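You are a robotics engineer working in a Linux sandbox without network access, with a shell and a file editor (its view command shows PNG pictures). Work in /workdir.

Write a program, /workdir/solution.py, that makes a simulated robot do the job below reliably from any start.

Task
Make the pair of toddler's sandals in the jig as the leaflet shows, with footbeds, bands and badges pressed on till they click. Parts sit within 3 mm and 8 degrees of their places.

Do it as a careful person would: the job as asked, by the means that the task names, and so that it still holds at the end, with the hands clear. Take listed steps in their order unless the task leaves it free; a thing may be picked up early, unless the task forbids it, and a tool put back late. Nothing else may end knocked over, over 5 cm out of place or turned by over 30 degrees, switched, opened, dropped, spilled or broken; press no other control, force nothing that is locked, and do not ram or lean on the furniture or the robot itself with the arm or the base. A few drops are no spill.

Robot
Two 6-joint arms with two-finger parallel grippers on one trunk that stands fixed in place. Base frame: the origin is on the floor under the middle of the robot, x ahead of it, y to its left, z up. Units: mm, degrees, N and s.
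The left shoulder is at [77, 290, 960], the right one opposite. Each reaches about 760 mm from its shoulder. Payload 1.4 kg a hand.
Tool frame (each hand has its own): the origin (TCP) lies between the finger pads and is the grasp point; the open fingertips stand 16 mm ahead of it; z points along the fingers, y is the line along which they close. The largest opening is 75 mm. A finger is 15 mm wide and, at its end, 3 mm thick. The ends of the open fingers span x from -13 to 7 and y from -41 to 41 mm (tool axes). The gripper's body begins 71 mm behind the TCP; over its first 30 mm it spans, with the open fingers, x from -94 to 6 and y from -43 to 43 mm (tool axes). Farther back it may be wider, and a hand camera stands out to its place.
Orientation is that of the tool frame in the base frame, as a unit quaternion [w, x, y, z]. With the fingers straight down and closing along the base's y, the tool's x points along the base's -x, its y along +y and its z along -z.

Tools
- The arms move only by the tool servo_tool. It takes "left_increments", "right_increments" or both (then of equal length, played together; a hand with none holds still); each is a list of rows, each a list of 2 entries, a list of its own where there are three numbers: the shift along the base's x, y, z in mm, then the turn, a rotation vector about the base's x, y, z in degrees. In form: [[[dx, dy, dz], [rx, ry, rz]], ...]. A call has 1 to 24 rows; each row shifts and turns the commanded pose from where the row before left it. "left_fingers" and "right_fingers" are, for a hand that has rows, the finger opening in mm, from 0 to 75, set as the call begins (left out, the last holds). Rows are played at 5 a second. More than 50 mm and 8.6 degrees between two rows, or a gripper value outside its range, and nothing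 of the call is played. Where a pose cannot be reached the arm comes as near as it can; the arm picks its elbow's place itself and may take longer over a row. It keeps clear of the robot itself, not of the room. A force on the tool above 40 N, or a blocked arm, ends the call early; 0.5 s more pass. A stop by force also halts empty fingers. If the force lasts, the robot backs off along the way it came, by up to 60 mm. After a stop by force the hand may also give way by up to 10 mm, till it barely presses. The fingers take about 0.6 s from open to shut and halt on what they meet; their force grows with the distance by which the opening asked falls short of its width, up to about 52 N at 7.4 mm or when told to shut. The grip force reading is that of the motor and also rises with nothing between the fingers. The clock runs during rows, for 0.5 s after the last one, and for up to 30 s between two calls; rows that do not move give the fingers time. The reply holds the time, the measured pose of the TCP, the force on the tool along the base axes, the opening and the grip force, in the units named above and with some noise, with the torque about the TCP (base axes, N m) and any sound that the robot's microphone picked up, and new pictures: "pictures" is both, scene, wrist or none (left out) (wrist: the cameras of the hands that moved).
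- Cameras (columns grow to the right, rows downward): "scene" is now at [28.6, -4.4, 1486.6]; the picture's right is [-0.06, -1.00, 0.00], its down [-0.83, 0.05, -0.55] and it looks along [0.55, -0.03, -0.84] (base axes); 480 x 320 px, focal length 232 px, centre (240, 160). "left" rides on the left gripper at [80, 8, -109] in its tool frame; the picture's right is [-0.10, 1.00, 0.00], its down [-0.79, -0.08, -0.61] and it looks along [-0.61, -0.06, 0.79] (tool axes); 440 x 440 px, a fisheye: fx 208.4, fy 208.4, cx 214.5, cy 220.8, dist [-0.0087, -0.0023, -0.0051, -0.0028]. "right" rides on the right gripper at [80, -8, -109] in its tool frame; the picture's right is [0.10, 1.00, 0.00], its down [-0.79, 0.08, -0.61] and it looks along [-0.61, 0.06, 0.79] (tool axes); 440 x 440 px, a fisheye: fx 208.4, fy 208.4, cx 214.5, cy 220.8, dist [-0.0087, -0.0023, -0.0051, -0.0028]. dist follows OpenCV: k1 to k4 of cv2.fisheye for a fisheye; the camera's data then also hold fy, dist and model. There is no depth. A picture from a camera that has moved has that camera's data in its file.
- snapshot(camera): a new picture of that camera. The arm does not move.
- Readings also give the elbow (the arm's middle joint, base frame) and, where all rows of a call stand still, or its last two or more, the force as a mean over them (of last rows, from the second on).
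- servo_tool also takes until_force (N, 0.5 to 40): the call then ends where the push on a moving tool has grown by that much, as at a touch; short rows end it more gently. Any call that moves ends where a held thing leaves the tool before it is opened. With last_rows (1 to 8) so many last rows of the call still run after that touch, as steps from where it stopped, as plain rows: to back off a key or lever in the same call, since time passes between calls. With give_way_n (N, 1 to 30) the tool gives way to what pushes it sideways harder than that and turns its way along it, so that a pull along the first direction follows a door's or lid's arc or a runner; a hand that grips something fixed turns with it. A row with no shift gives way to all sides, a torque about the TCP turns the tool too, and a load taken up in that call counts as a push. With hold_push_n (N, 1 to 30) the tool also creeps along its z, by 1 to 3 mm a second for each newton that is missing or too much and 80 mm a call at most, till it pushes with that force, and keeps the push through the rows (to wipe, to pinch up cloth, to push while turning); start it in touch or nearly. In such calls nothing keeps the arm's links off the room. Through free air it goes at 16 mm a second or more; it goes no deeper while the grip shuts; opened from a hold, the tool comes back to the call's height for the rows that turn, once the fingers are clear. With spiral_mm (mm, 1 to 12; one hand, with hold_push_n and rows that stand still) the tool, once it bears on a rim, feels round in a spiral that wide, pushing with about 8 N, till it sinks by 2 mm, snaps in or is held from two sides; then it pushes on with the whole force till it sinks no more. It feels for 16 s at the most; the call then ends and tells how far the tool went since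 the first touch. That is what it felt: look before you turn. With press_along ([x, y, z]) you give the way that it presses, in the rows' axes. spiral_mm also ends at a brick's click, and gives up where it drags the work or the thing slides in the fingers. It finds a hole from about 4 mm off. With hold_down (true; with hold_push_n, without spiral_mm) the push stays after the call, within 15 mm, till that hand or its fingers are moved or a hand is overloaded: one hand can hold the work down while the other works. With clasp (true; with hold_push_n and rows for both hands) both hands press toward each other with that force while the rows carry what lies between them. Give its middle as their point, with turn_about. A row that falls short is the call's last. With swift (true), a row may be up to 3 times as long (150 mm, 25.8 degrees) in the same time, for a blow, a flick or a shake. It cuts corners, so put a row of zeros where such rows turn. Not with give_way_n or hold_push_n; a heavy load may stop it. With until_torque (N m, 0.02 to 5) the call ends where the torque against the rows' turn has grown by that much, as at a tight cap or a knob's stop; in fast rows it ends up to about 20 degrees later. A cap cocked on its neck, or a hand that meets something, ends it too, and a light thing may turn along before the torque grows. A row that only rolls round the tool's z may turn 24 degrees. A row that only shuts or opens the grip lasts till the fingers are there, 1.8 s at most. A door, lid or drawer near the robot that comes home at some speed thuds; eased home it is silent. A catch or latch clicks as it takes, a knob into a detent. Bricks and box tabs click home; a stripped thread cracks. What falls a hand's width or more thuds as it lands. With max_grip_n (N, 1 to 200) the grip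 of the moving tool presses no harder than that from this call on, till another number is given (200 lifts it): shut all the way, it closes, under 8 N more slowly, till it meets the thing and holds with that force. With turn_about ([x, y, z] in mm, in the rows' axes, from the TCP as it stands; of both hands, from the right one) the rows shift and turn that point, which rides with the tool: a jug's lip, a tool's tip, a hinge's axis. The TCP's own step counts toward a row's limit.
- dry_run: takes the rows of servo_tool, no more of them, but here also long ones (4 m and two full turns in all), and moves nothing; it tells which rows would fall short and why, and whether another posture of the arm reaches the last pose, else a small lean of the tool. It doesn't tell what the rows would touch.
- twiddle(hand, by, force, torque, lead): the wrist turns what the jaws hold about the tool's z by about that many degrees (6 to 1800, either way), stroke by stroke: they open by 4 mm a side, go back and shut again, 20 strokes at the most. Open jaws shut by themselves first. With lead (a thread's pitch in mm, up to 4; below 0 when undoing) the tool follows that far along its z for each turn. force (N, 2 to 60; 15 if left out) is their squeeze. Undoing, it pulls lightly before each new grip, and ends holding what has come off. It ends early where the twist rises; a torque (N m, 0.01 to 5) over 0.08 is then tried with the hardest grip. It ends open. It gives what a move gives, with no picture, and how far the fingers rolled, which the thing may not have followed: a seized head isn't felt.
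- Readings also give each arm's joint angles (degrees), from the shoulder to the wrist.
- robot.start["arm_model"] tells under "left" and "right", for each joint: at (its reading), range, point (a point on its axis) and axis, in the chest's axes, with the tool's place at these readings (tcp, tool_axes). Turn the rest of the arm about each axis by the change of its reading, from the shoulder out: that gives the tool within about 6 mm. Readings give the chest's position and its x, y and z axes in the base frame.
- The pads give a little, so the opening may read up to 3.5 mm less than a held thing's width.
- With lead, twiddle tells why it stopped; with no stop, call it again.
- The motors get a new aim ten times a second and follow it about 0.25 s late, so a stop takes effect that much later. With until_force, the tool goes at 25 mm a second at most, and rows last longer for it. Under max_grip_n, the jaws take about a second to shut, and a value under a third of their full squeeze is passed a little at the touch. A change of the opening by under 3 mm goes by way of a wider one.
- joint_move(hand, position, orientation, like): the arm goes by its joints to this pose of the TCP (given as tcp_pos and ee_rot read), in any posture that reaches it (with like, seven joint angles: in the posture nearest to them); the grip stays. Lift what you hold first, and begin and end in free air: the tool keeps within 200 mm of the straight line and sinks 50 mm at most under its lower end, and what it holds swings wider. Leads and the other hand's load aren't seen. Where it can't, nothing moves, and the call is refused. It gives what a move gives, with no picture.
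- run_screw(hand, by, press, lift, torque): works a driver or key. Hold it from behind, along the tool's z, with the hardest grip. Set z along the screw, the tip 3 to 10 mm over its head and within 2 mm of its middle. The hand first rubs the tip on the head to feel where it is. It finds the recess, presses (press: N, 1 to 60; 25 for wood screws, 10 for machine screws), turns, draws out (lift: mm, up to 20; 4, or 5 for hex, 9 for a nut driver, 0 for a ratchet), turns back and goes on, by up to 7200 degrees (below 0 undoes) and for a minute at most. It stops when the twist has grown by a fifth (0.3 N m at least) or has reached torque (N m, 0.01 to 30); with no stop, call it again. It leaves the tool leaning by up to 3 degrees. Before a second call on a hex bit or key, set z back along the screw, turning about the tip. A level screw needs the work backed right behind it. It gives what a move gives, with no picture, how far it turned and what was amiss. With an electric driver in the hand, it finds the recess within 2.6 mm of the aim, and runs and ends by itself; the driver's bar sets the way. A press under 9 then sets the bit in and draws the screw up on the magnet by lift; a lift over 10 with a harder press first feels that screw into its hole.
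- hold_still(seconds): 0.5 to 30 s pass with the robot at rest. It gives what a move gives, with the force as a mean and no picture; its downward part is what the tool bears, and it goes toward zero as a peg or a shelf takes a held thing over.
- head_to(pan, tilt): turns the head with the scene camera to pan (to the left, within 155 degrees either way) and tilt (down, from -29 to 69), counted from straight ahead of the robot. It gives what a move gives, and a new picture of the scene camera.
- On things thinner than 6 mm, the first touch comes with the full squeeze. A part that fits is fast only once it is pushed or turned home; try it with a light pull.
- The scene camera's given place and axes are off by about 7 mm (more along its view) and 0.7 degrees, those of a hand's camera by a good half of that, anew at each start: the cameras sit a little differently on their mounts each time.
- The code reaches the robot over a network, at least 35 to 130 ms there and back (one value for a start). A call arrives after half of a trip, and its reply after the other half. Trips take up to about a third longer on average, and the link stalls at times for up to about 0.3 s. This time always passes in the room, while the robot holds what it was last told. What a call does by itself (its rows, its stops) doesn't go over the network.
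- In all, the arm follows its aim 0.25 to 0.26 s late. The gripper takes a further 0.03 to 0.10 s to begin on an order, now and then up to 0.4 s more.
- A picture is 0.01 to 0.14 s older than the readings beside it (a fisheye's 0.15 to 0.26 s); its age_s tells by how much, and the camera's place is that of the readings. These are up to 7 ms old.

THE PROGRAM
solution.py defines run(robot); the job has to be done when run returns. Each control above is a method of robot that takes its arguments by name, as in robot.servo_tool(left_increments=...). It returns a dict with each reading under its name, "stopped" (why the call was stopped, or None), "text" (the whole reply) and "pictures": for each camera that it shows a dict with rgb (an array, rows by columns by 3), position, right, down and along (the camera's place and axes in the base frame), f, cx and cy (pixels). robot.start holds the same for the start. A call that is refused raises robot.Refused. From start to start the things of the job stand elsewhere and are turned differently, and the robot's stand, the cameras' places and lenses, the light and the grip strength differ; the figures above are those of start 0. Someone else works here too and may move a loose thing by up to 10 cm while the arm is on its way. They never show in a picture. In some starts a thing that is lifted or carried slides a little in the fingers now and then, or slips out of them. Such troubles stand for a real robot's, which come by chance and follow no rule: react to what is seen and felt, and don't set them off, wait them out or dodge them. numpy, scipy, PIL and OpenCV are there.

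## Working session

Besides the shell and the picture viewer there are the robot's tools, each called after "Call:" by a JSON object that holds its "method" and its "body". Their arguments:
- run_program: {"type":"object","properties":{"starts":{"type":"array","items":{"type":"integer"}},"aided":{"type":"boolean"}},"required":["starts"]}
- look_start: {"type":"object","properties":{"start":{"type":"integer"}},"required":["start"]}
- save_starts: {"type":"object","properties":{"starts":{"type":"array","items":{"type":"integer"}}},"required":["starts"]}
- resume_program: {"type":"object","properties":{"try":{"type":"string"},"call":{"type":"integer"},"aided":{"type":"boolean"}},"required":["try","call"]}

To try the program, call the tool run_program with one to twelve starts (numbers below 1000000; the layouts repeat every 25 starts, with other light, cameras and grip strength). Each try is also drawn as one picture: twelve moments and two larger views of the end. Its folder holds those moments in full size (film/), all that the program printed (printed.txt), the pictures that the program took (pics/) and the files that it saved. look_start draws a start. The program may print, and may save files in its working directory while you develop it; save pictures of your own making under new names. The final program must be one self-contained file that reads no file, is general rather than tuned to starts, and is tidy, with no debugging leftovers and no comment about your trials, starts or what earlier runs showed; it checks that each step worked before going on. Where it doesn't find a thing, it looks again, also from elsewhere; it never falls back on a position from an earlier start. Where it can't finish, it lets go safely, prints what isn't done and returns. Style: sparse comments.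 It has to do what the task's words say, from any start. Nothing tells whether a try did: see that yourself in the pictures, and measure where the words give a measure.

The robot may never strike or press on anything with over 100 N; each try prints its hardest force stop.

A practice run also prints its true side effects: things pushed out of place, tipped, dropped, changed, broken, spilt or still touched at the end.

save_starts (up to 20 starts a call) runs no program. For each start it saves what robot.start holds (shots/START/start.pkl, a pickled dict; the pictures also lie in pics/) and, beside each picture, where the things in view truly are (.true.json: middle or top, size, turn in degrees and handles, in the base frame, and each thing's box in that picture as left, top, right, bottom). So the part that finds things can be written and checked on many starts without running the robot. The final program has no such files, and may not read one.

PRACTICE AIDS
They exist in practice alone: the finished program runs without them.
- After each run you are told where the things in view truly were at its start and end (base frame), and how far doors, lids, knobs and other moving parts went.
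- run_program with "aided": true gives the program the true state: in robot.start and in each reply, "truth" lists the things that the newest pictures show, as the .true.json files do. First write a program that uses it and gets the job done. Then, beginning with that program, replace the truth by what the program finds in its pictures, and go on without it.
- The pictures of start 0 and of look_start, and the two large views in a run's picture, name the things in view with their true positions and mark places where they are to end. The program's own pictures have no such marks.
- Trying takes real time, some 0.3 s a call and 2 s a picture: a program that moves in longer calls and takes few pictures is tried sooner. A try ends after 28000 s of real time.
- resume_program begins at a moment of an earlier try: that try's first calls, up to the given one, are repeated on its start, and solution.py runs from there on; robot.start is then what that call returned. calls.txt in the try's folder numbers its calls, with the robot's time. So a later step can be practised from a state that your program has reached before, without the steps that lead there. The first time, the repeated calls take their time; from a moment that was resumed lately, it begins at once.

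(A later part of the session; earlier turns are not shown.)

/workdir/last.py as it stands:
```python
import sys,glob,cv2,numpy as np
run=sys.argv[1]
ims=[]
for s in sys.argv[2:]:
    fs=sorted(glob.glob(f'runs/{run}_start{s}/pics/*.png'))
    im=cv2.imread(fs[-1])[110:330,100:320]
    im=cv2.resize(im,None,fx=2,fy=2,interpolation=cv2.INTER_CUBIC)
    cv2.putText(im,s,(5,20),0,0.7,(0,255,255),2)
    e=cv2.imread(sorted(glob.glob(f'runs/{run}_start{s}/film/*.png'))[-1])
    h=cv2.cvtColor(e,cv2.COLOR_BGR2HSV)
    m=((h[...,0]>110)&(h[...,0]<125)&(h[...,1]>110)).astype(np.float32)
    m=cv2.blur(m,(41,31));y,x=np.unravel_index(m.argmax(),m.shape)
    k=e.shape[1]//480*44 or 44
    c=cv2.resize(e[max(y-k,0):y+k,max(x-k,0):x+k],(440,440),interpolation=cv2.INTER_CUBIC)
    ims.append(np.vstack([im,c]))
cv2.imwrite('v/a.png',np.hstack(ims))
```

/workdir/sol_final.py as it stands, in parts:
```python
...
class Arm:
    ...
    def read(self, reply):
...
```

```bash
cd /workdir && ls && cmp solution.py sol_final_047.py && echo same && wc -l solution.py sol_final.py && diff sol_final_047.py sol_final.py | head -300
```

```text
__pycache__
a0.txt
a1.txt
ba.pkl
ba.py
badges.pk
build.py
c1.txt
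c2.txt
calev.py
calev2.py
calls.py
close.pkl
col.py
core.py
core_027.py
core_030.py
core_035.py
core_040.py
core_046.py
core_053.py
dbg.py
dev.py
dist.pk
dist.py
e1.py
e10.py
e11.py
e12.py
e2.py
e3.py
e4.py
e5.py
e6.py
e7.py
e8.py
e9.py
ed.py
errs.py
ev.py
ev_new.txt
ev_old.txt
evall.sh
everr.py
evs.py
evv.py
exp.py
final.py
fing.py
frozen
h1.txt
h2.txt
hid.py
jig1.pkl
jig1.py
kin.py
l.txt
lag.py
last.py
lg.sh
lg2.sh
m1.py
mc.py
mc_a.txt
mc_b.txt
mc_c.txt
mc_d.txt
mc_e.txt
mc_f.txt
mcd.py
mcl.py
med_left.npy
med_right.npy
mont.py
o1.txt
o2.txt
pics
plantest.py
plot.py
pr.pk
pr.py
pr2.py
pr3.py
pr4.py
r24.txt
rec.py
rec_old.py
resume.txt
rob.py
runs
score.py
shots
show.py
slips.py
sol_dev.py
sol_drop.py
sol_far.py
sol_final.py
sol_final_040.py
sol_final_047.py
sol_first.py
sol_keep.py
sol_lag.py
sol_mix.py
sol_one.py
solution.py
src
src_030
src_035
src_036
src_038
src_040
src_046
src_047
src_old1
src_old2
src_old3
src_old4
start0
still.pk
t1.py
t10.py
t11.py
t12.py
t13.py
t14.py
t15.py
t16.py
t17.py
t18.py
t19.py
t2.py
t20.py
t21.py
t22.py
t23.py
t24.py
t25.py
t26.py
t27.py
t28.py
t29.py
t3.py
t30.py
t31.py
t32.py
t4.py
t40.py
t41.py
t42.py
t43.py
t44.py
t45.py
t46.py
t47.py
t48.py
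t5.py
t50.py
t51.py
t52.py
t53.py
t54.py
t55.py
t56.py
t57.py
t6.py
t60.py
t61.py
t62.py
t63.py
t64.py
t65.py
t66.py
t7.py
t70.py
t71.py
t72.py
t73.py
t74.py
t75.py
t76.py
t77.py
t78.py
t79.py
t8.py
t80.py
t81.py
t82.py
t9.py
tab.py
tr.py
ud0.pkl
ud1.pkl
unaid.py
v
vis.py
same
  2082 solution.py
  2095 sol_final.py
  4177 total
851c851
<     def follows(self, P, margin=2.0):
---
>     def follows(self, P, margin, width):
856,857c856,859
<         x, y, z = put(P, hand_points(75)).T
<         return not np.any((x < 166 + margin) & (np.abs(y) < 450) & (z < 858) | (np.hypot(x - 60, np.abs(y) - 300) < 82))
---
>         # The robot's own guard takes the fingers for thicker than they are.
>         knuckles = [(x, side * (width / 2 + y), z) for side in (1, -1) for x, y, z in ((-90, 26, -45), (-55, 18, -35))]
>         x, y, z = put(P, np.vstack([hand_points(75 if margin > 2 else round(width)), knuckles])).T
>         return not np.any((x < 162 + 1.8 * margin) & (np.abs(y) < 450) & (z < 858) | (np.hypot(x - 60, np.abs(y) - 300) < 82))
859,860c861,862
<     def reaches(self, T, margin=4.0):
<         return joints_for(T, self.side)[1] < 545 and self.follows(self.command(T), margin)
---
>     def reaches(self, T, margin, width=75):
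>         return joints_for(T, self.side)[1] < 545 and self.follows(self.command(T), margin, width)
1025c1027
< Grip = collections.namedtuple('Grip', 'x y yaw width tips final skew', defaults=[True, 0])
---
> Grip = collections.namedtuple('Grip', 'x y yaw width tips final skew leans', defaults=[True, 0, LEANS])
1055c1057
<         self.grasps = [Grasp(grip, lean) for lean in LEANS for grip in grips]
---
>         self.grasps = [Grasp(grip, lean) for lean in LEANS for grip in grips if lean in grip.leans]
1128c1130,1131
<                        [Grip(0, 0, 0, span, tips), Grip(0, 8 - span / 2, 90, 28, shape.height - 22, False)]
---
>                        [Grip(0, 0, 0, span, tips), Grip(0, 0, 0, span, tips + 10, False, leans=[61]),
>                         Grip(0, 8 - span / 2, 90, 28, shape.height - 22, False)]
1181c1184,1185
<             relief = np.maximum(relief, cv2.dilate(mask, cv2.getStructuringElement(cv2.MORPH_ELLIPSE, (11, 11))) * corners[:, 2].max())
---
>             mask = cv2.dilate(mask, cv2.getStructuringElement(cv2.MORPH_ELLIPSE, (11, 11)))
>             relief = np.maximum(relief, mask * corners[:, 2].max())
1558c1562
<         if not (arm.reaches(T, margin) and arm.reaches(lifted(T, 55), margin) and self.in_sight(arm, T, T[:3, 3])):
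---
>         if not (all(arm.reaches(P, margin, width) for P in (T, lifted(T, 55))) and self.in_sight(arm, T, T[:3, 3])):
1703,1704c1707,1708
<             if arm:
<                 takes = self.holds(piece, end, things)
---
>             takes = arm and self.holds(piece, end, things)
>             if takes or arm and awkwardness(end[:2, 3]) < awkwardness(piece.pose()[:2, 3]) - 10:
1711,1712c1715,1721
<     def plan_room(self, piece):
<         """A neighbour that is in the piece's way, an arm and a grasp for it, and a spot to move it to."""
---
>     def plan_room(self, piece, anyway=False):
>         """A neighbour that is in the piece's way, an arm and a grasp for it, and a spot to move it to.
> 
>         With anyway, it is enough that the neighbour lies close to the piece or to the lane by which a hand comes.
>         """
>         centre = piece.centre()[:2]
>         lane = np.linspace(centre, centre + ((60, np.copysign(300, centre[1])) - centre) / 4, 4)
1714c1723
<         for other in sorted(loose, key=lambda p: size(p.centre() - piece.centre()) + p.shape.radius)[:7]:
---
>         for other in sorted(loose, key=lambda p: size(p.centre()[:2] - centre) + p.shape.radius)[:7]:
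1716c1725
<             plan = self.plan(piece)
---
>             plan = not anyway and self.plan(piece)
1718c1727,1729
<             takes = plan and self.holds(other, other.pose(), self.around(other))
---
>             close = anyway and size(lane - other.centre()[:2]).min() < other.shape.radius + 75
>             takes = (plan or close) and self.holds(other, other.pose(), self.around(other))
>             keep_free = np.vstack([lane, plan[2][:2, 3]]) if plan and plan[2] is not None else lane
1720c1731
<                 if min(size(spot[:2, 3] - T[:2, 3]) for T in (piece.pose(), plan[2]) if T is not None) > 170:
---
>                 if size(keep_free - spot[:2, 3]).min() > 170:
1725,1726d1735
< 
< 
1769,1770c1778,1780
<             if arm.move(lifted(piece.pose() @ G, height), until_force=14):
<                 raise Trouble(f'the fingers met something beside the {piece.name}')
---
>             stopped = arm.move(lifted(piece.pose() @ G, height), until_force=14)
>             if stopped:
>                 raise Trouble(f'the fingers did not get down to the {piece.name}: {stopped}')
2003,2005c2013
<                 piece, arm, grasp, spot = plan
<                 self.pick(piece, arm, grasp)
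<                 return spot is None or self.set_down(piece, [spot])
---
>                 break
2009c2017,2022
<         raise Trouble(f'the {piece.name} is out of reach')
---
>         plan = plan or self.plan_room(piece, anyway=True)
>         if not plan:
>             raise Trouble(f'the {piece.name} is out of reach')
>         piece, arm, grasp, spot = plan
>         self.pick(piece, arm, grasp)
>         return spot is None or self.set_down(piece, [spot])
```

```bash
cd /workdir && cp sol_final.py sol_final_053.py && cp sol_final.py solution.py && python3 -c "import ast;ast.parse(open('solution.py').read());print('ok')"
```

```text
ok
```

Call:
{"method": "run_program", "body": {"starts": [425,426,427,428,429,430,431,432,436,441,443,424]}}

```text
start 425: the program ran to its end; ended at 1234 s after 652 calls; force stops 0; side effects: none; picture: runs/053_start425/film.png
truly, at the start (base frame, mm): left sandal sole middle [569.0, 181.0, 752.0], turned 168.0 degrees; heel cushion middle [512.0, 305.0, 748.0], turned 174.0 degrees; squeaker middle [522.0, 436.0, 748.0], turned 86.0 degrees; light module middle [494.0, 354.0, 748.0], turned 108.0 degrees; right sandal sole middle [646.0, -227.0, 752.0], turned -88.0 degrees; heel cushion middle [618.0, -489.0, 748.0], turned 21.0 degrees; squeaker middle [480.0, -554.0, 748.0], turned -153.0 degrees; light module middle [494.0, -264.0, 748.0], turned -105.0 degrees; left sandal footbed middle [772.0, 322.0, 747.0], turned 175.0 degrees; orange low sandal band middle [415.0, 266.0, 763.0], turned -148.0 degrees; teal high sandal band middle [404.0, 137.0, 769.0], turned 52.0 degrees; yellow star badge middle [415.0, -81.0, 759.0], turned -90.0 degrees; right sandal footbed middle [639.0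, -360.0, 747.0], turned -117.0 degrees; teal low sandal band middle [476.0, -439.0, 763.0], turned 18.0 degrees; orange high sandal band middle [405.0, -235.0, 769.0], turned 75.0 degrees; purple flower badge middle [415.0, -20.0, 759.0], turned -90.0 degrees
truly, at the end (base frame, mm): left sandal sole middle [591.0, 12.0, 764.0], turned -90.0 degrees; right sandal sole middle [591.0, -112.0, 764.0], turned -90.0 degrees; left sandal footbed middle [591.0, 12.0, 777.0], turned -90.0 degrees; orange low sandal band middle [625.0, 12.0, 796.0], turned -89.0 degrees; teal high sandal band middle [581.0, 12.0, 802.0], turned 90.0 degrees; yellow star badge middle [581.0, 11.0, 832.0], turned -91.0 degrees; right sandal footbed middle [591.0, -112.0, 777.0], turned -90.0 degrees; teal low sandal band middle [626.0, -111.0, 796.0], turned 90.0 degrees; orange high sandal band middle [582.0, -112.0, 802.0], turned 91.0 degrees; purple flower badge middle [582.0, -112.0, 832.0], turned -88.0 degrees; sealer handle middle [430.0, -600.0, 751.0], turned -90.0 degrees; timer module middle [427.0, -700.0, 757.0], turned -90.0 degrees; clamp strip middle [590.0, -577.0, 753.0], turned 0.0 degrees
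the left arm did not get to its goal: stopped in row 9 (left hand): the held thing left the tool; the commanded pose is now the measured one
the left sole slipped out
the left footbed sits badly in the fingers
the right arm did not get to its goal: stopped in row 11 (right hand): the held thing left the tool; the commanded pose is now the measured one
the right footbed slipped out
Both sandals are made.

start 426: the program ran to its end; ended at 856 s after 495 calls; force stops 0; side effects: none; picture: runs/053_start426/film.png
truly, at the start (base frame, mm): left sandal sole middle [513.0, 429.0, 752.0], turned 102.0 degrees; heel cushion middle [443.0, 563.0, 748.0], turned 20.0 degrees; squeaker middle [636.0, 397.0, 748.0], turned -105.0 degrees; light module middle [678.0, 683.0, 748.0], turned 120.0 degrees; right sandal sole middle [504.0, 45.0, 752.0], turned -90.0 degrees; heel cushion middle [389.0, -223.0, 748.0], turned 87.0 degrees; squeaker middle [588.0, 118.0, 748.0], turned -4.0 degrees; light module middle [361.0, 35.0, 748.0], turned -86.0 degrees; left sandal footbed middle [599.0, 556.0, 747.0], turned -86.0 degrees; orange low sandal band middle [315.0, 561.0, 763.0], turned 150.0 degrees; teal high sandal band middle [293.0, 390.0, 769.0], turned -54.0 degrees; yellow star badge middle [315.0, 219.0, 759.0], turned -90.0 degrees; right sandal footbed middle [408.0, -87.0, 747.0], turned -102.0 degrees; teal low sandal band middle [325.0, 116.0, 763.0], turned -51.0 degrees; orange high sandal band middle [650.0, -54.0, 769.0], turned -56.0 degrees; purple flower badge middle [315.0, 280.0, 759.0], turned -90.0 degrees
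truly, at the end (base frame, mm): left sandal sole middle [492.0, 311.0, 764.0], turned -90.0 degrees; right sandal sole middle [492.0, 189.0, 764.0], turned -90.0 degrees; left sandal footbed middle [492.0, 311.0, 777.0], turned -90.0 degrees; orange low sandal band middle [527.0, 311.0, 796.0], turned 90.0 degrees; teal high sandal band middle [483.0, 311.0, 802.0], turned -90.0 degrees; yellow star badge middle [483.0, 310.0, 832.0], turned -90.0 degrees; right sandal footbed middle [492.0, 189.0, 777.0], turned -90.0 degrees; teal low sandal band middle [527.0, 189.0, 796.0], turned -90.0 degrees; orange high sandal band middle [483.0, 189.0, 802.0], turned -90.0 degrees; purple flower badge middle [483.0, 189.0, 832.0], turned -92.0 degrees; spare sealer arm middle [300.0, -661.0, 776.0], turned -90.0 degrees; timer module middle [327.0, -400.0, 757.0], turned -90.0 degrees; insulating bar middle [390.0, -660.0, 765.0], turned -90.0 degrees; sealer handle middle [330.0, -300.0, 751.0], turned -90.0 degrees; glass cloth cover middle [490.0, -395.0, 749.0], turned 0.0 degrees; clamp strip middle [490.0, -325.0, 753.0], turned 0.0 degrees
the left light module needs another grasp
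the right heel cushion has been moved
Both sandals are made.

start 427: the program ran to its end; ended at 880 s after 470 calls; force stops 0; side effects: none; picture: runs/053_start427/film.png
truly, at the start (base frame, mm): left sandal sole middle [468.0, 232.0, 752.0], turned -85.0 degrees; heel cushion middle [548.0, 502.0, 748.0], turned -72.0 degrees; squeaker middle [260.0, 288.0, 748.0], turned -100.0 degrees; light module middle [433.0, 500.0, 748.0], turned -66.0 degrees; right sandal sole middle [502.0, -167.0, 752.0], turned 64.0 degrees; heel cushion middle [248.0, -322.0, 748.0], turned 178.0 degrees; squeaker middle [265.0, -123.0, 748.0], turned 127.0 degrees; light module middle [288.0, -74.0, 748.0], turned -94.0 degrees; left sandal footbed middle [443.0, 390.0, 747.0], turned -106.0 degrees; orange low sandal band middle [315.0, 497.0, 763.0], turned -176.0 degrees; teal high sandal band middle [244.0, 342.0, 769.0], turned -11.0 degrees; yellow star badge middle [265.0, 19.0, 759.0], turned -90.0 degrees; right sandal footbed middle [527.0, -328.0, 747.0], turned 113.0 degrees; teal low sandal band middle [282.0, 205.0, 763.0], turned 15.0 degrees; orange high sandal band middle [267.0, -387.0, 769.0], turned -153.0 degrees; purple flower badge middle [265.0, 80.0, 759.0], turned -90.0 degrees
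truly, at the end (base frame, mm): left sandal sole middle [442.0, 111.0, 764.0], turned -90.0 degrees; right sandal sole middle [441.0, -13.0, 764.0], turned -90.0 degrees; left sandal footbed middle [442.0, 111.0, 777.0], turned -90.0 degrees; orange low sandal band middle [476.0, 111.0, 796.0], turned 90.0 degrees; teal high sandal band middle [432.0, 111.0, 802.0], turned -90.0 degrees; yellow star badge middle [432.0, 110.0, 832.0], turned -89.0 degrees; right sandal footbed middle [441.0, -13.0, 777.0], turned -90.0 degrees; teal low sandal band middle [476.0, -13.0, 796.0], turned 90.0 degrees; orange high sandal band middle [432.0, -13.0, 802.0], turned -90.0 degrees; purple flower badge middle [432.0, -13.0, 832.0], turned -91.0 degrees; sealer handle middle [280.0, -500.0, 751.0], turned -90.0 degrees; timer module middle [277.0, -600.0, 757.0], turned -90.0 degrees; clamp strip middle [440.0, -525.0, 753.0], turned 0.0 degrees; clamp strip middle [440.0, -477.0, 753.0], turned 0.0 degrees; glass cloth cover middle [440.0, -595.0, 749.0], turned 0.0 degrees; spare sealer arm middle [250.0, -862.0, 776.0], turned -90.0 degrees
the right sole has been moved
the left squeaker is not where it was
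the fingers missed the left star badge
Both sandals are made.

start 428: the program ran to its end; ended at 811 s after 435 calls; force stops 0; side effects: none; picture: runs/053_start428/film.png
truly, at the start (base frame, mm): left sandal sole middle [493.0, 107.0, 752.0], turned 91.0 degrees; heel cushion middle [654.0, 280.0, 748.0], turned 176.0 degrees; squeaker middle [509.0, 358.0, 748.0], turned -180.0 degrees; light module middle [373.0, 282.0, 748.0], turned -67.0 degrees; right sandal sole middle [500.0, -294.0, 752.0], turned -83.0 degrees; heel cushion middle [283.0, -420.0, 748.0], turned 2.0 degrees; squeaker middle [356.0, -370.0, 748.0], turned -104.0 degrees; light module middle [350.0, -444.0, 748.0], turned -102.0 degrees; left sandal footbed middle [509.0, 225.0, 747.0], turned -96.0 degrees; orange low sandal band middle [295.0, 234.0, 763.0], turned -46.0 degrees; teal high sandal band middle [295.0, 368.0, 769.0], turned -20.0 degrees; yellow star badge middle [265.0, -131.0, 759.0], turned -90.0 degrees; right sandal footbed middle [522.0, -439.0, 747.0], turned -117.0 degrees; teal low sandal band middle [327.0, -285.0, 763.0], turned 139.0 degrees; orange high sandal band middle [238.0, -225.0, 769.0], turned -72.0 degrees; purple flower badge middle [265.0, -70.0, 759.0], turned -90.0 degrees
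truly, at the end (base frame, mm): left sandal sole middle [442.0, -38.0, 764.0], turned -90.0 degrees; right sandal sole middle [442.0, -163.0, 764.0], turned -90.0 degrees; left sandal footbed middle [442.0, -38.0, 777.0], turned -90.0 degrees; orange low sandal band middle [477.0, -38.0, 796.0], turned -91.0 degrees; teal high sandal band middle [433.0, -38.0, 802.0], turned -91.0 degrees; yellow star badge middle [433.0, -40.0, 832.0], turned -90.0 degrees; right sandal footbed middle [442.0, -163.0, 777.0], turned -89.0 degrees; teal low sandal band middle [477.0, -162.0, 796.0], turned 90.0 degrees; orange high sandal band middle [433.0, -163.0, 802.0], turned -89.0 degrees; purple flower badge middle [433.0, -163.0, 832.0], turned -88.0 degrees; sealer handle middle [280.0, -650.0, 751.0], turned -90.0 degrees; timer module middle [277.0, -750.0, 757.0], turned -90.0 degrees; clamp strip middle [440.0, -627.0, 753.0], turned 0.0 degrees; clamp strip middle [440.0, -675.0, 753.0], turned 0.0 degrees; glass cloth cover middle [440.0, -745.0, 749.0], turned 0.0 degrees
the fingers missed the left star badge
Both sandals are made.

start 429: the program ran to its end; ended at 783 s after 415 calls; force stops 0; side effects: none; picture: runs/053_start429/film.png
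truly, at the start (base frame, mm): left sandal sole middle [496.0, 248.0, 752.0], turned -89.0 degrees; heel cushion middle [487.0, 503.0, 748.0], turned 16.0 degrees; squeaker middle [438.0, 518.0, 748.0], turned -66.0 degrees; light module middle [604.0, 354.0, 748.0], turned 117.0 degrees; right sandal sole middle [421.0, -128.0, 752.0], turned -95.0 degrees; heel cushion middle [585.0, -405.0, 748.0], turned -98.0 degrees; squeaker middle [624.0, -341.0, 748.0], turned -92.0 degrees; light module middle [339.0, -207.0, 748.0], turned 179.0 degrees; left sandal footbed middle [484.0, 373.0, 747.0], turned -92.0 degrees; orange low sandal band middle [337.0, 287.0, 763.0], turned 158.0 degrees; teal high sandal band middle [305.0, 419.0, 769.0], turned -136.0 degrees; yellow star badge middle [315.0, 19.0, 759.0], turned -90.0 degrees; right sandal footbed middle [508.0, -241.0, 747.0], turned -93.0 degrees; teal low sandal band middle [329.0, -349.0, 763.0], turned 6.0 degrees; orange high sandal band middle [509.0, -409.0, 769.0], turned -47.0 degrees; purple flower badge middle [315.0, 80.0, 759.0], turned -90.0 degrees
truly, at the end (base frame, mm): left sandal sole middle [491.0, 112.0, 764.0], turned -90.0 degrees; right sandal sole middle [491.0, -12.0, 764.0], turned -90.0 degrees; left sandal footbed middle [491.0, 112.0, 777.0], turned -90.0 degrees; orange low sandal band middle [525.0, 112.0, 796.0], turned 90.0 degrees; teal high sandal band middle [481.0, 112.0, 802.0], turned -89.0 degrees; yellow star badge middle [481.0, 111.0, 832.0], turned -89.0 degrees; right sandal footbed middle [491.0, -12.0, 777.0], turned -90.0 degrees; teal low sandal band middle [526.0, -12.0, 796.0], turned 90.0 degrees; orange high sandal band middle [482.0, -12.0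, 802.0], turned -90.0 degrees; purple flower badge middle [482.0, -12.0, 832.0], turned -87.0 degrees; sealer handle middle [330.0, -500.0, 751.0], turned -90.0 degrees; timer module middle [327.0, -600.0, 757.0], turned -90.0 degrees; clamp strip middle [490.0, -525.0, 753.0], turned 0.0 degrees; clamp strip middle [490.0, -477.0, 753.0], turned 0.0 degrees; glass cloth cover middle [490.0, -595.0, 749.0], turned 0.0 degrees; spare sealer arm middle [300.0, -861.0, 776.0], turned -90.0 degrees
the left sole is not where it was
Both sandals are made.

start 430: the program ran to its end; ended at 891 s after 481 calls; force stops 0; side effects: none; picture: runs/053_start430/film.png
truly, at the start (base frame, mm): heel cushion middle [486.0, 382.0, 748.0], turned -8.0 degrees; squeaker middle [391.0, 232.0, 748.0], turned -13.0 degrees; light module middle [375.0, 400.0, 748.0], turned 103.0 degrees; right sandal sole middle [534.0, -196.0, 752.0], turned -87.0 degrees; heel cushion middle [364.0, -323.0, 748.0], turned 77.0 degrees; squeaker middle [368.0, -427.0, 748.0], turned -30.0 degrees; light module middle [336.0, -227.0, 748.0], turned -26.0 degrees; left sandal footbed middle [574.0, 271.0, 747.0], turned 96.0 degrees; orange low sandal band middle [376.0, 155.0, 763.0], turned 137.0 degrees; teal high sandal band middle [495.0, 160.0, 769.0], turned 115.0 degrees; yellow star badge middle [365.0, -31.0, 759.0], turned -90.0 degrees; right sandal footbed middle [600.0, -325.0, 747.0], turned -88.0 degrees; teal low sandal band middle [423.0, -446.0, 763.0], turned 110.0 degrees; orange high sandal band middle [573.0, -439.0, 769.0], turned -139.0 degrees; purple flower badge middle [365.0, 30.0, 759.0], turned -90.0 degrees
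truly, at the end (base frame, mm): left sandal sole middle [541.0, 61.0, 764.0], turned -90.0 degrees; right sandal sole middle [541.0, -61.0, 764.0], turned -90.0 degrees; left sandal footbed middle [541.0, 61.0, 777.0], turned -90.0 degrees; orange low sandal band middle [576.0, 61.0, 796.0], turned 89.0 degrees; teal high sandal band middle [532.0, 61.0, 802.0], turned 90.0 degrees; yellow star badge middle [532.0, 60.0, 832.0], turned -90.0 degrees; right sandal footbed middle [541.0, -61.0, 777.0], turned -90.0 degrees; teal low sandal band middle [576.0, -62.0, 796.0], turned 90.0 degrees; orange high sandal band middle [532.0, -61.0, 802.0], turned -89.0 degrees; sealer handle middle [380.0, -550.0, 751.0], turned -90.0 degrees; timer module middle [377.0, -650.0, 757.0], turned -90.0 degrees; clamp strip middle [540.0, -527.0, 753.0], turned 0.0 degrees; clamp strip middle [540.0, -575.0, 753.0], turned 0.0 degrees; glass cloth cover middle [540.0, -645.0, 749.0], turned 0.0 degrees
Both sandals are made.

start 431: the program ran to its end; ended at 766 s after 418 calls; force stops 0; side effects: none; picture: runs/053_start431/film.png
truly, at the start (base frame, mm): left sandal sole middle [559.0, 166.0, 752.0], turned -81.0 degrees; heel cushion middle [476.0, 296.0, 748.0], turned 12.0 degrees; squeaker middle [420.0, 361.0, 748.0], turned 44.0 degrees; light module middle [342.0, 392.0, 748.0], turned 52.0 degrees; right sandal sole middle [534.0, -437.0, 752.0], turned 78.0 degrees; heel cushion middle [613.0, -265.0, 748.0], turned -127.0 degrees; squeaker middle [493.0, -520.0, 748.0], turned 170.0 degrees; light module middle [380.0, -322.0, 748.0], turned 100.0 degrees; left sandal footbed middle [640.0, 301.0, 747.0], turned -77.0 degrees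; orange low sandal band middle [345.0, 126.0, 763.0], turned 147.0 degrees; teal high sandal band middle [367.0, 205.0, 769.0], turned 53.0 degrees; yellow star badge middle [315.0, -81.0, 759.0], turned -90.0 degrees; right sandal footbed middle [495.0, -267.0, 747.0], turned -147.0 degrees; teal low sandal band middle [297.0, -407.0, 763.0], turned 100.0 degrees; orange high sandal band middle [307.0, -296.0, 769.0], turned 39.0 degrees; purple flower badge middle [315.0, -20.0, 759.0], turned -90.0 degrees
truly, at the end (base frame, mm): left sandal sole middle [492.0, 12.0, 764.0], turned -90.0 degrees; right sandal sole middle [492.0, -111.0, 764.0], turned -90.0 degrees; left sandal footbed middle [492.0, 12.0, 777.0], turned -90.0 degrees; orange low sandal band middle [526.0, 12.0, 796.0], turned 90.0 degrees; teal high sandal band middle [482.0, 12.0, 802.0], turned 90.0 degrees; yellow star badge middle [482.0, 11.0, 832.0], turned -89.0 degrees; right sandal footbed middle [492.0, -111.0, 777.0], turned -90.0 degrees; teal low sandal band middle [526.0, -111.0, 796.0], turned 90.0 degrees; orange high sandal band middle [482.0, -112.0, 802.0], turned 91.0 degrees; purple flower badge middle [482.0, -112.0, 832.0], turned -89.0 degrees; sealer handle middle [330.0, -600.0, 751.0], turned -90.0 degrees; timer module middle [327.0, -700.0, 757.0], turned -90.0 degrees; clamp strip middle [490.0, -577.0, 753.0], turned 0.0 degrees; clamp strip middle [490.0, -625.0, 753.0], turned 0.0 degrees; glass cloth cover middle [490.0, -695.0, 749.0], turned 0.0 degrees
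Both sandals are made.

start 432: the program ran to its end; ended at 988 s after 530 calls; force stops 1, the hardest at 40 N; side effects: none; picture: runs/053_start432/film.png
truly, at the start (base frame, mm): left sandal sole middle [206.0, 135.0, 752.0], turned 8.0 degrees; heel cushion middle [255.0, 284.0, 748.0], turned -93.0 degrees; squeaker middle [416.0, 252.0, 748.0], turned -61.0 degrees; light module middle [344.0, 71.0, 748.0], turned -38.0 degrees; right sandal sole middle [345.0, -291.0, 752.0], turned 97.0 degrees; heel cushion middle [489.0, -499.0, 748.0], turned -88.0 degrees; squeaker middle [584.0, -438.0, 748.0], turned -9.0 degrees; light module middle [533.0, -353.0, 748.0], turned -83.0 degrees; left sandal footbed middle [388.0, 155.0, 747.0], turned 98.0 degrees; orange low sandal band middle [537.0, -57.0, 763.0], turned 83.0 degrees; teal high sandal band middle [240.0, 355.0, 769.0], turned 124.0 degrees; yellow star badge middle [215.0, -131.0, 759.0], turned -90.0 degrees; right sandal footbed middle [342.0, -428.0, 747.0], turned -84.0 degrees; teal low sandal band middle [223.0, -542.0, 763.0], turned 139.0 degrees; orange high sandal band middle [202.0, -267.0, 769.0], turned -59.0 degrees; purple flower badge middle [215.0, -70.0, 759.0], turned -90.0 degrees
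truly, at the end (base frame, mm): left sandal sole middle [392.0, -38.0, 764.0], turned -90.0 degrees; right sandal sole middle [391.0, -162.0, 764.0], turned -91.0 degrees; left sandal footbed middle [392.0, -38.0, 777.0], turned -90.0 degrees; orange low sandal band middle [426.0, -38.0, 796.0], turned 90.0 degrees; teal high sandal band middle [382.0, -38.0, 802.0], turned -90.0 degrees; yellow star badge middle [382.0, -39.0, 832.0], turned -92.0 degrees; right sandal footbed middle [391.0, -162.0, 777.0], turned -90.0 degrees; teal low sandal band middle [425.0, -163.0, 796.0], turned -91.0 degrees; orange high sandal band middle [381.0, -162.0, 802.0], turned -90.0 degrees; purple flower badge middle [381.0, -162.0, 832.0], turned -90.0 degrees; sealer handle middle [230.0, -650.0, 751.0], turned -90.0 degrees; clamp strip middle [390.0, -627.0, 753.0], turned 0.0 degrees; timer module middle [227.0, -750.0, 757.0], turned -90.0 degrees; clamp strip middle [390.0, -675.0, 753.0], turned 0.0 degrees; glass cloth cover middle [390.0, -745.0, 749.0], turned 0.0 degrees
the left sole has been moved
the left sole is not where it was
the right arm did not get to its goal: stopped in row 8 (right hand): the held thing left the tool; the commanded pose is now the measured one
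the right sole slipped out
Both sandals are made.

start 436: the program ran to its end; ended at 842 s after 445 calls; force stops 0; side effects: none; picture: runs/053_start436/film.png
truly, at the start (base frame, mm): left sandal sole middle [577.0, 197.0, 752.0], turned 88.0 degrees; heel cushion middle [348.0, 77.0, 748.0], turned 175.0 degrees; squeaker middle [489.0, 403.0, 748.0], turned -141.0 degrees; light module middle [560.0, 447.0, 748.0], turned -83.0 degrees; right sandal sole middle [432.0, -189.0, 752.0], turned 103.0 degrees; heel cushion middle [417.0, -465.0, 748.0], turned -42.0 degrees; squeaker middle [553.0, -392.0, 748.0], turned -96.0 degrees; light module middle [731.0, -330.0, 748.0], turned 90.0 degrees; left sandal footbed middle [516.0, 315.0, 747.0], turned -88.0 degrees; orange low sandal band middle [349.0, 383.0, 763.0], turned -159.0 degrees; teal high sandal band middle [419.0, 201.0, 769.0], turned -67.0 degrees; yellow star badge middle [365.0, -31.0, 759.0], turned -90.0 degrees; right sandal footbed middle [533.0, -304.0, 747.0], turned -91.0 degrees; teal low sandal band middle [326.0, -329.0, 763.0], turned 81.0 degrees; orange high sandal band middle [717.0, -391.0, 769.0], turned -156.0 degrees; purple flower badge middle [365.0, 30.0, 759.0], turned -90.0 degrees
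truly, at the end (base frame, mm): left sandal sole middle [542.0, 61.0, 764.0], turned -90.0 degrees; right sandal sole middle [542.0, -62.0, 764.0], turned -90.0 degrees; left sandal footbed middle [542.0, 61.0, 777.0], turned -90.0 degrees; orange low sandal band middle [576.0, 61.0, 796.0], turned 90.0 degrees; teal high sandal band middle [532.0, 61.0, 802.0], turned -90.0 degrees; yellow star badge middle [532.0, 60.0, 832.0], turned -88.0 degrees; right sandal footbed middle [542.0, -62.0, 777.0], turned -90.0 degrees; teal low sandal band middle [576.0, -63.0, 796.0], turned 89.0 degrees; orange high sandal band middle [532.0, -62.0, 802.0], turned 90.0 degrees; purple flower badge middle [532.0, -62.0, 832.0], turned -90.0 degrees; sealer handle middle [380.0, -550.0, 751.0], turned -90.0 degrees; timer module middle [377.0, -650.0, 757.0], turned -90.0 degrees; clamp strip middle [540.0, -527.0, 753.0], turned 0.0 degrees; clamp strip middle [540.0, -575.0, 753.0], turned 0.0 degrees; glass cloth cover middle [540.0, -645.0, 749.0], turned 0.0 degrees
Both sandals are made.

start 441: the program ran to its end; ended at 818 s after 429 calls; force stops 0; side effects: none; picture: runs/053_start441/film.png
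truly, at the start (base frame, mm): left sandal sole middle [231.0, 72.0, 752.0], turned 179.0 degrees; heel cushion middle [257.0, 284.0, 748.0], turned -3.0 degrees; squeaker middle [305.0, 33.0, 748.0], turned -76.0 degrees; light module middle [637.0, 185.0, 748.0], turned 121.0 degrees; right sandal sole middle [458.0, -286.0, 752.0], turned -88.0 degrees; heel cushion middle [554.0, -534.0, 748.0], turned -64.0 degrees; squeaker middle [329.0, -426.0, 748.0], turned -21.0 degrees; light module middle [312.0, -259.0, 748.0], turned 4.0 degrees; left sandal footbed middle [502.0, 197.0, 747.0], turned -98.0 degrees; orange low sandal band middle [524.0, 83.0, 763.0], turned 41.0 degrees; teal high sandal band middle [291.0, 218.0, 769.0], turned 8.0 degrees; yellow star badge middle [265.0, -131.0, 759.0], turned -90.0 degrees; right sandal footbed middle [493.0, -443.0, 747.0], turned -87.0 degrees; teal low sandal band middle [357.0, -534.0, 763.0], turned -79.0 degrees; orange high sandal band middle [254.0, -234.0, 769.0], turned 66.0 degrees; purple flower badge middle [265.0, -70.0, 759.0], turned -90.0 degrees
truly, at the end (base frame, mm): left sandal sole middle [442.0, -39.0, 764.0], turned -90.0 degrees; right sandal sole middle [441.0, -162.0, 764.0], turned -90.0 degrees; left sandal footbed middle [442.0, -39.0, 777.0], turned -89.0 degrees; orange low sandal band middle [477.0, -38.0, 796.0], turned 91.0 degrees; teal high sandal band middle [433.0, -39.0, 802.0], turned 91.0 degrees; yellow star badge middle [433.0, -40.0, 832.0], turned -90.0 degrees; right sandal footbed middle [441.0, -162.0, 777.0], turned -90.0 degrees; teal low sandal band middle [476.0, -162.0, 796.0], turned -90.0 degrees; orange high sandal band middle [432.0, -162.0,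 802.0], turned 90.0 degrees; purple flower badge middle [432.0, -162.0, 832.0], turned -87.0 degrees; sealer handle middle [280.0, -650.0, 751.0], turned -90.0 degrees; timer module middle [277.0, -750.0, 757.0], turned -90.0 degrees; clamp strip middle [440.0, -627.0, 753.0], turned 0.0 degrees; clamp strip middle [440.0, -675.0, 753.0], turned 0.0 degrees; glass cloth cover middle [440.0, -745.0, 749.0], turned 0.0 degrees
the right light module slipped out
Both sandals are made.

start 443: the program ran to its end; ended at 909 s after 498 calls; force stops 1, the hardest at 40 N; side effects: none; picture: runs/053_start443/film.png
truly, at the start (base frame, mm): left sandal sole middle [467.0, 67.0, 752.0], turned 100.0 degrees; heel cushion middle [658.0, 145.0, 748.0], turned -65.0 degrees; squeaker middle [332.0, 111.0, 748.0], turned 70.0 degrees; light module middle [633.0, 342.0, 748.0], turned -71.0 degrees; right sandal sole middle [481.0, -310.0, 752.0], turned 92.0 degrees; heel cushion middle [466.0, -430.0, 748.0], turned 0.0 degrees; squeaker middle [350.0, -447.0, 748.0], turned 83.0 degrees; light module middle [318.0, -366.0, 748.0], turned 29.0 degrees; left sandal footbed middle [470.0, 249.0, 747.0], turned -75.0 degrees; orange low sandal band middle [347.0, 381.0, 763.0], turned -177.0 degrees; teal high sandal band middle [295.0, 260.0, 769.0], turned 99.0 degrees; yellow star badge middle [265.0, -131.0, 759.0], turned -90.0 degrees; right sandal footbed middle [646.0, -444.0, 747.0], turned 76.0 degrees; teal low sandal band middle [289.0, -230.0, 763.0], turned 58.0 degrees; orange high sandal band middle [237.0, -350.0, 769.0], turned -12.0 degrees; purple flower badge middle [265.0, -70.0, 759.0], turned -90.0 degrees
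truly, at the end (base frame, mm): left sandal sole middle [442.0, -38.0, 764.0], turned -90.0 degrees; right sandal sole middle [441.0, -161.0, 764.0], turned -90.0 degrees; left sandal footbed middle [442.0, -38.0, 777.0], turned -90.0 degrees; orange low sandal band middle [476.0, -38.0, 796.0], turned 89.0 degrees; teal high sandal band middle [432.0, -38.0, 802.0], turned 90.0 degrees; yellow star badge middle [432.0, -39.0, 832.0], turned -90.0 degrees; right sandal footbed middle [441.0, -161.0, 777.0], turned -90.0 degrees; teal low sandal band middle [476.0, -161.0, 796.0], turned 90.0 degrees; orange high sandal band middle [432.0, -161.0, 802.0], turned 90.0 degrees; purple flower badge middle [432.0, -161.0, 832.0], turned -89.0 degrees; sealer handle middle [280.0, -650.0, 751.0], turned -90.0 degrees; timer module middle [277.0, -750.0, 757.0], turned -90.0 degrees; clamp strip middle [440.0, -627.0, 753.0], turned 0.0 degrees; clamp strip middle [440.0, -675.0, 753.0], turned 0.0 degrees; glass cloth cover middle [440.0, -745.0, 749.0], turned 0.0 degrees
the right arm did not get to its goal: stopped in row 12 (right hand): the held thing left the tool; the commanded pose is now the measured one
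the right sole slipped out
the right arm did not get to its goal: stopped in row 11 (right hand): the held thing left the tool; the commanded pose is now the measured one
the right sole slipped out
the left arm did not get to its goal: stopped in row 9 (left hand): the held thing left the tool; the commanded pose is now the measured one
the left footbed slipped out
Both sandals are made.

start 424: the program ran to its end; ended at 1029 s after 568 calls; force stops 0; side effects: none; picture: runs/053_start424/film.png
truly, at the start (base frame, mm): left sandal sole middle [555.0, 141.0, 752.0], turned -81.0 degrees; squeaker middle [486.0, 229.0, 748.0], turned -3.0 degrees; light module middle [449.0, 389.0, 748.0], turned -120.0 degrees; right sandal sole middle [621.0, -214.0, 752.0], turned 102.0 degrees; heel cushion middle [453.0, -452.0, 748.0], turned -1.0 degrees; squeaker middle [400.0, -330.0, 748.0], turned -119.0 degrees; light module middle [388.0, -475.0, 748.0], turned 144.0 degrees; left sandal footbed middle [606.0, 288.0, 747.0], turned -72.0 degrees; orange low sandal band middle [401.0, 197.0, 763.0], turned 111.0 degrees; teal high sandal band middle [574.0, 427.0, 769.0], turned -142.0 degrees; yellow star badge middle [415.0, -81.0, 759.0], turned -90.0 degrees; right sandal footbed middle [598.0, -417.0, 747.0], turned -164.0 degrees; teal low sandal band middle [407.0, -201.0, 763.0], turned -146.0 degrees; orange high sandal band middle [736.0, -431.0, 769.0], turned -44.0 degrees; purple flower badge middle [415.0, -20.0, 759.0], turned -90.0 degrees
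truly, at the end (base frame, mm): left sandal sole middle [592.0, 11.0, 764.0], turned -90.0 degrees; right sandal sole middle [591.0, -112.0, 764.0], turned -90.0 degrees; left sandal footbed middle [592.0, 12.0, 777.0], turned -90.0 degrees; orange low sandal band middle [626.0, 12.0, 796.0], turned 90.0 degrees; teal high sandal band middle [582.0, 11.0, 802.0], turned -89.0 degrees; yellow star badge middle [582.0, 10.0, 832.0], turned -87.0 degrees; right sandal footbed middle [591.0, -112.0, 777.0], turned -90.0 degrees; teal low sandal band middle [626.0, -112.0, 796.0], turned -90.0 degrees; orange high sandal band middle [582.0, -112.0, 802.0], turned -90.0 degrees; purple flower badge middle [582.0, -112.0, 832.0], turned -90.0 degrees; sealer handle middle [430.0, -600.0, 751.0], turned -90.0 degrees; timer module middle [427.0, -700.0, 757.0], turned -90.0 degrees
the left heel cushion needs another grasp
the right footbed needs another grasp
Both sandals are made.
```

```bash
cd /workdir && python3 last.py 053 430 432 443 425 && cp v/a.png v/last053.png; for s in 432 443; do echo == $s; ls runs/053_start$s; grep -n -i "stop" runs/053_start$s/calls.txt | grep -v -i "until\|grown" | cut -c1-330 | head -20; done
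```

```text
== 432
calls.txt
film
film.png
pics
printed.txt
solution.py
== 443
calls.txt
film
film.png
pics
printed.txt
solution.py
```

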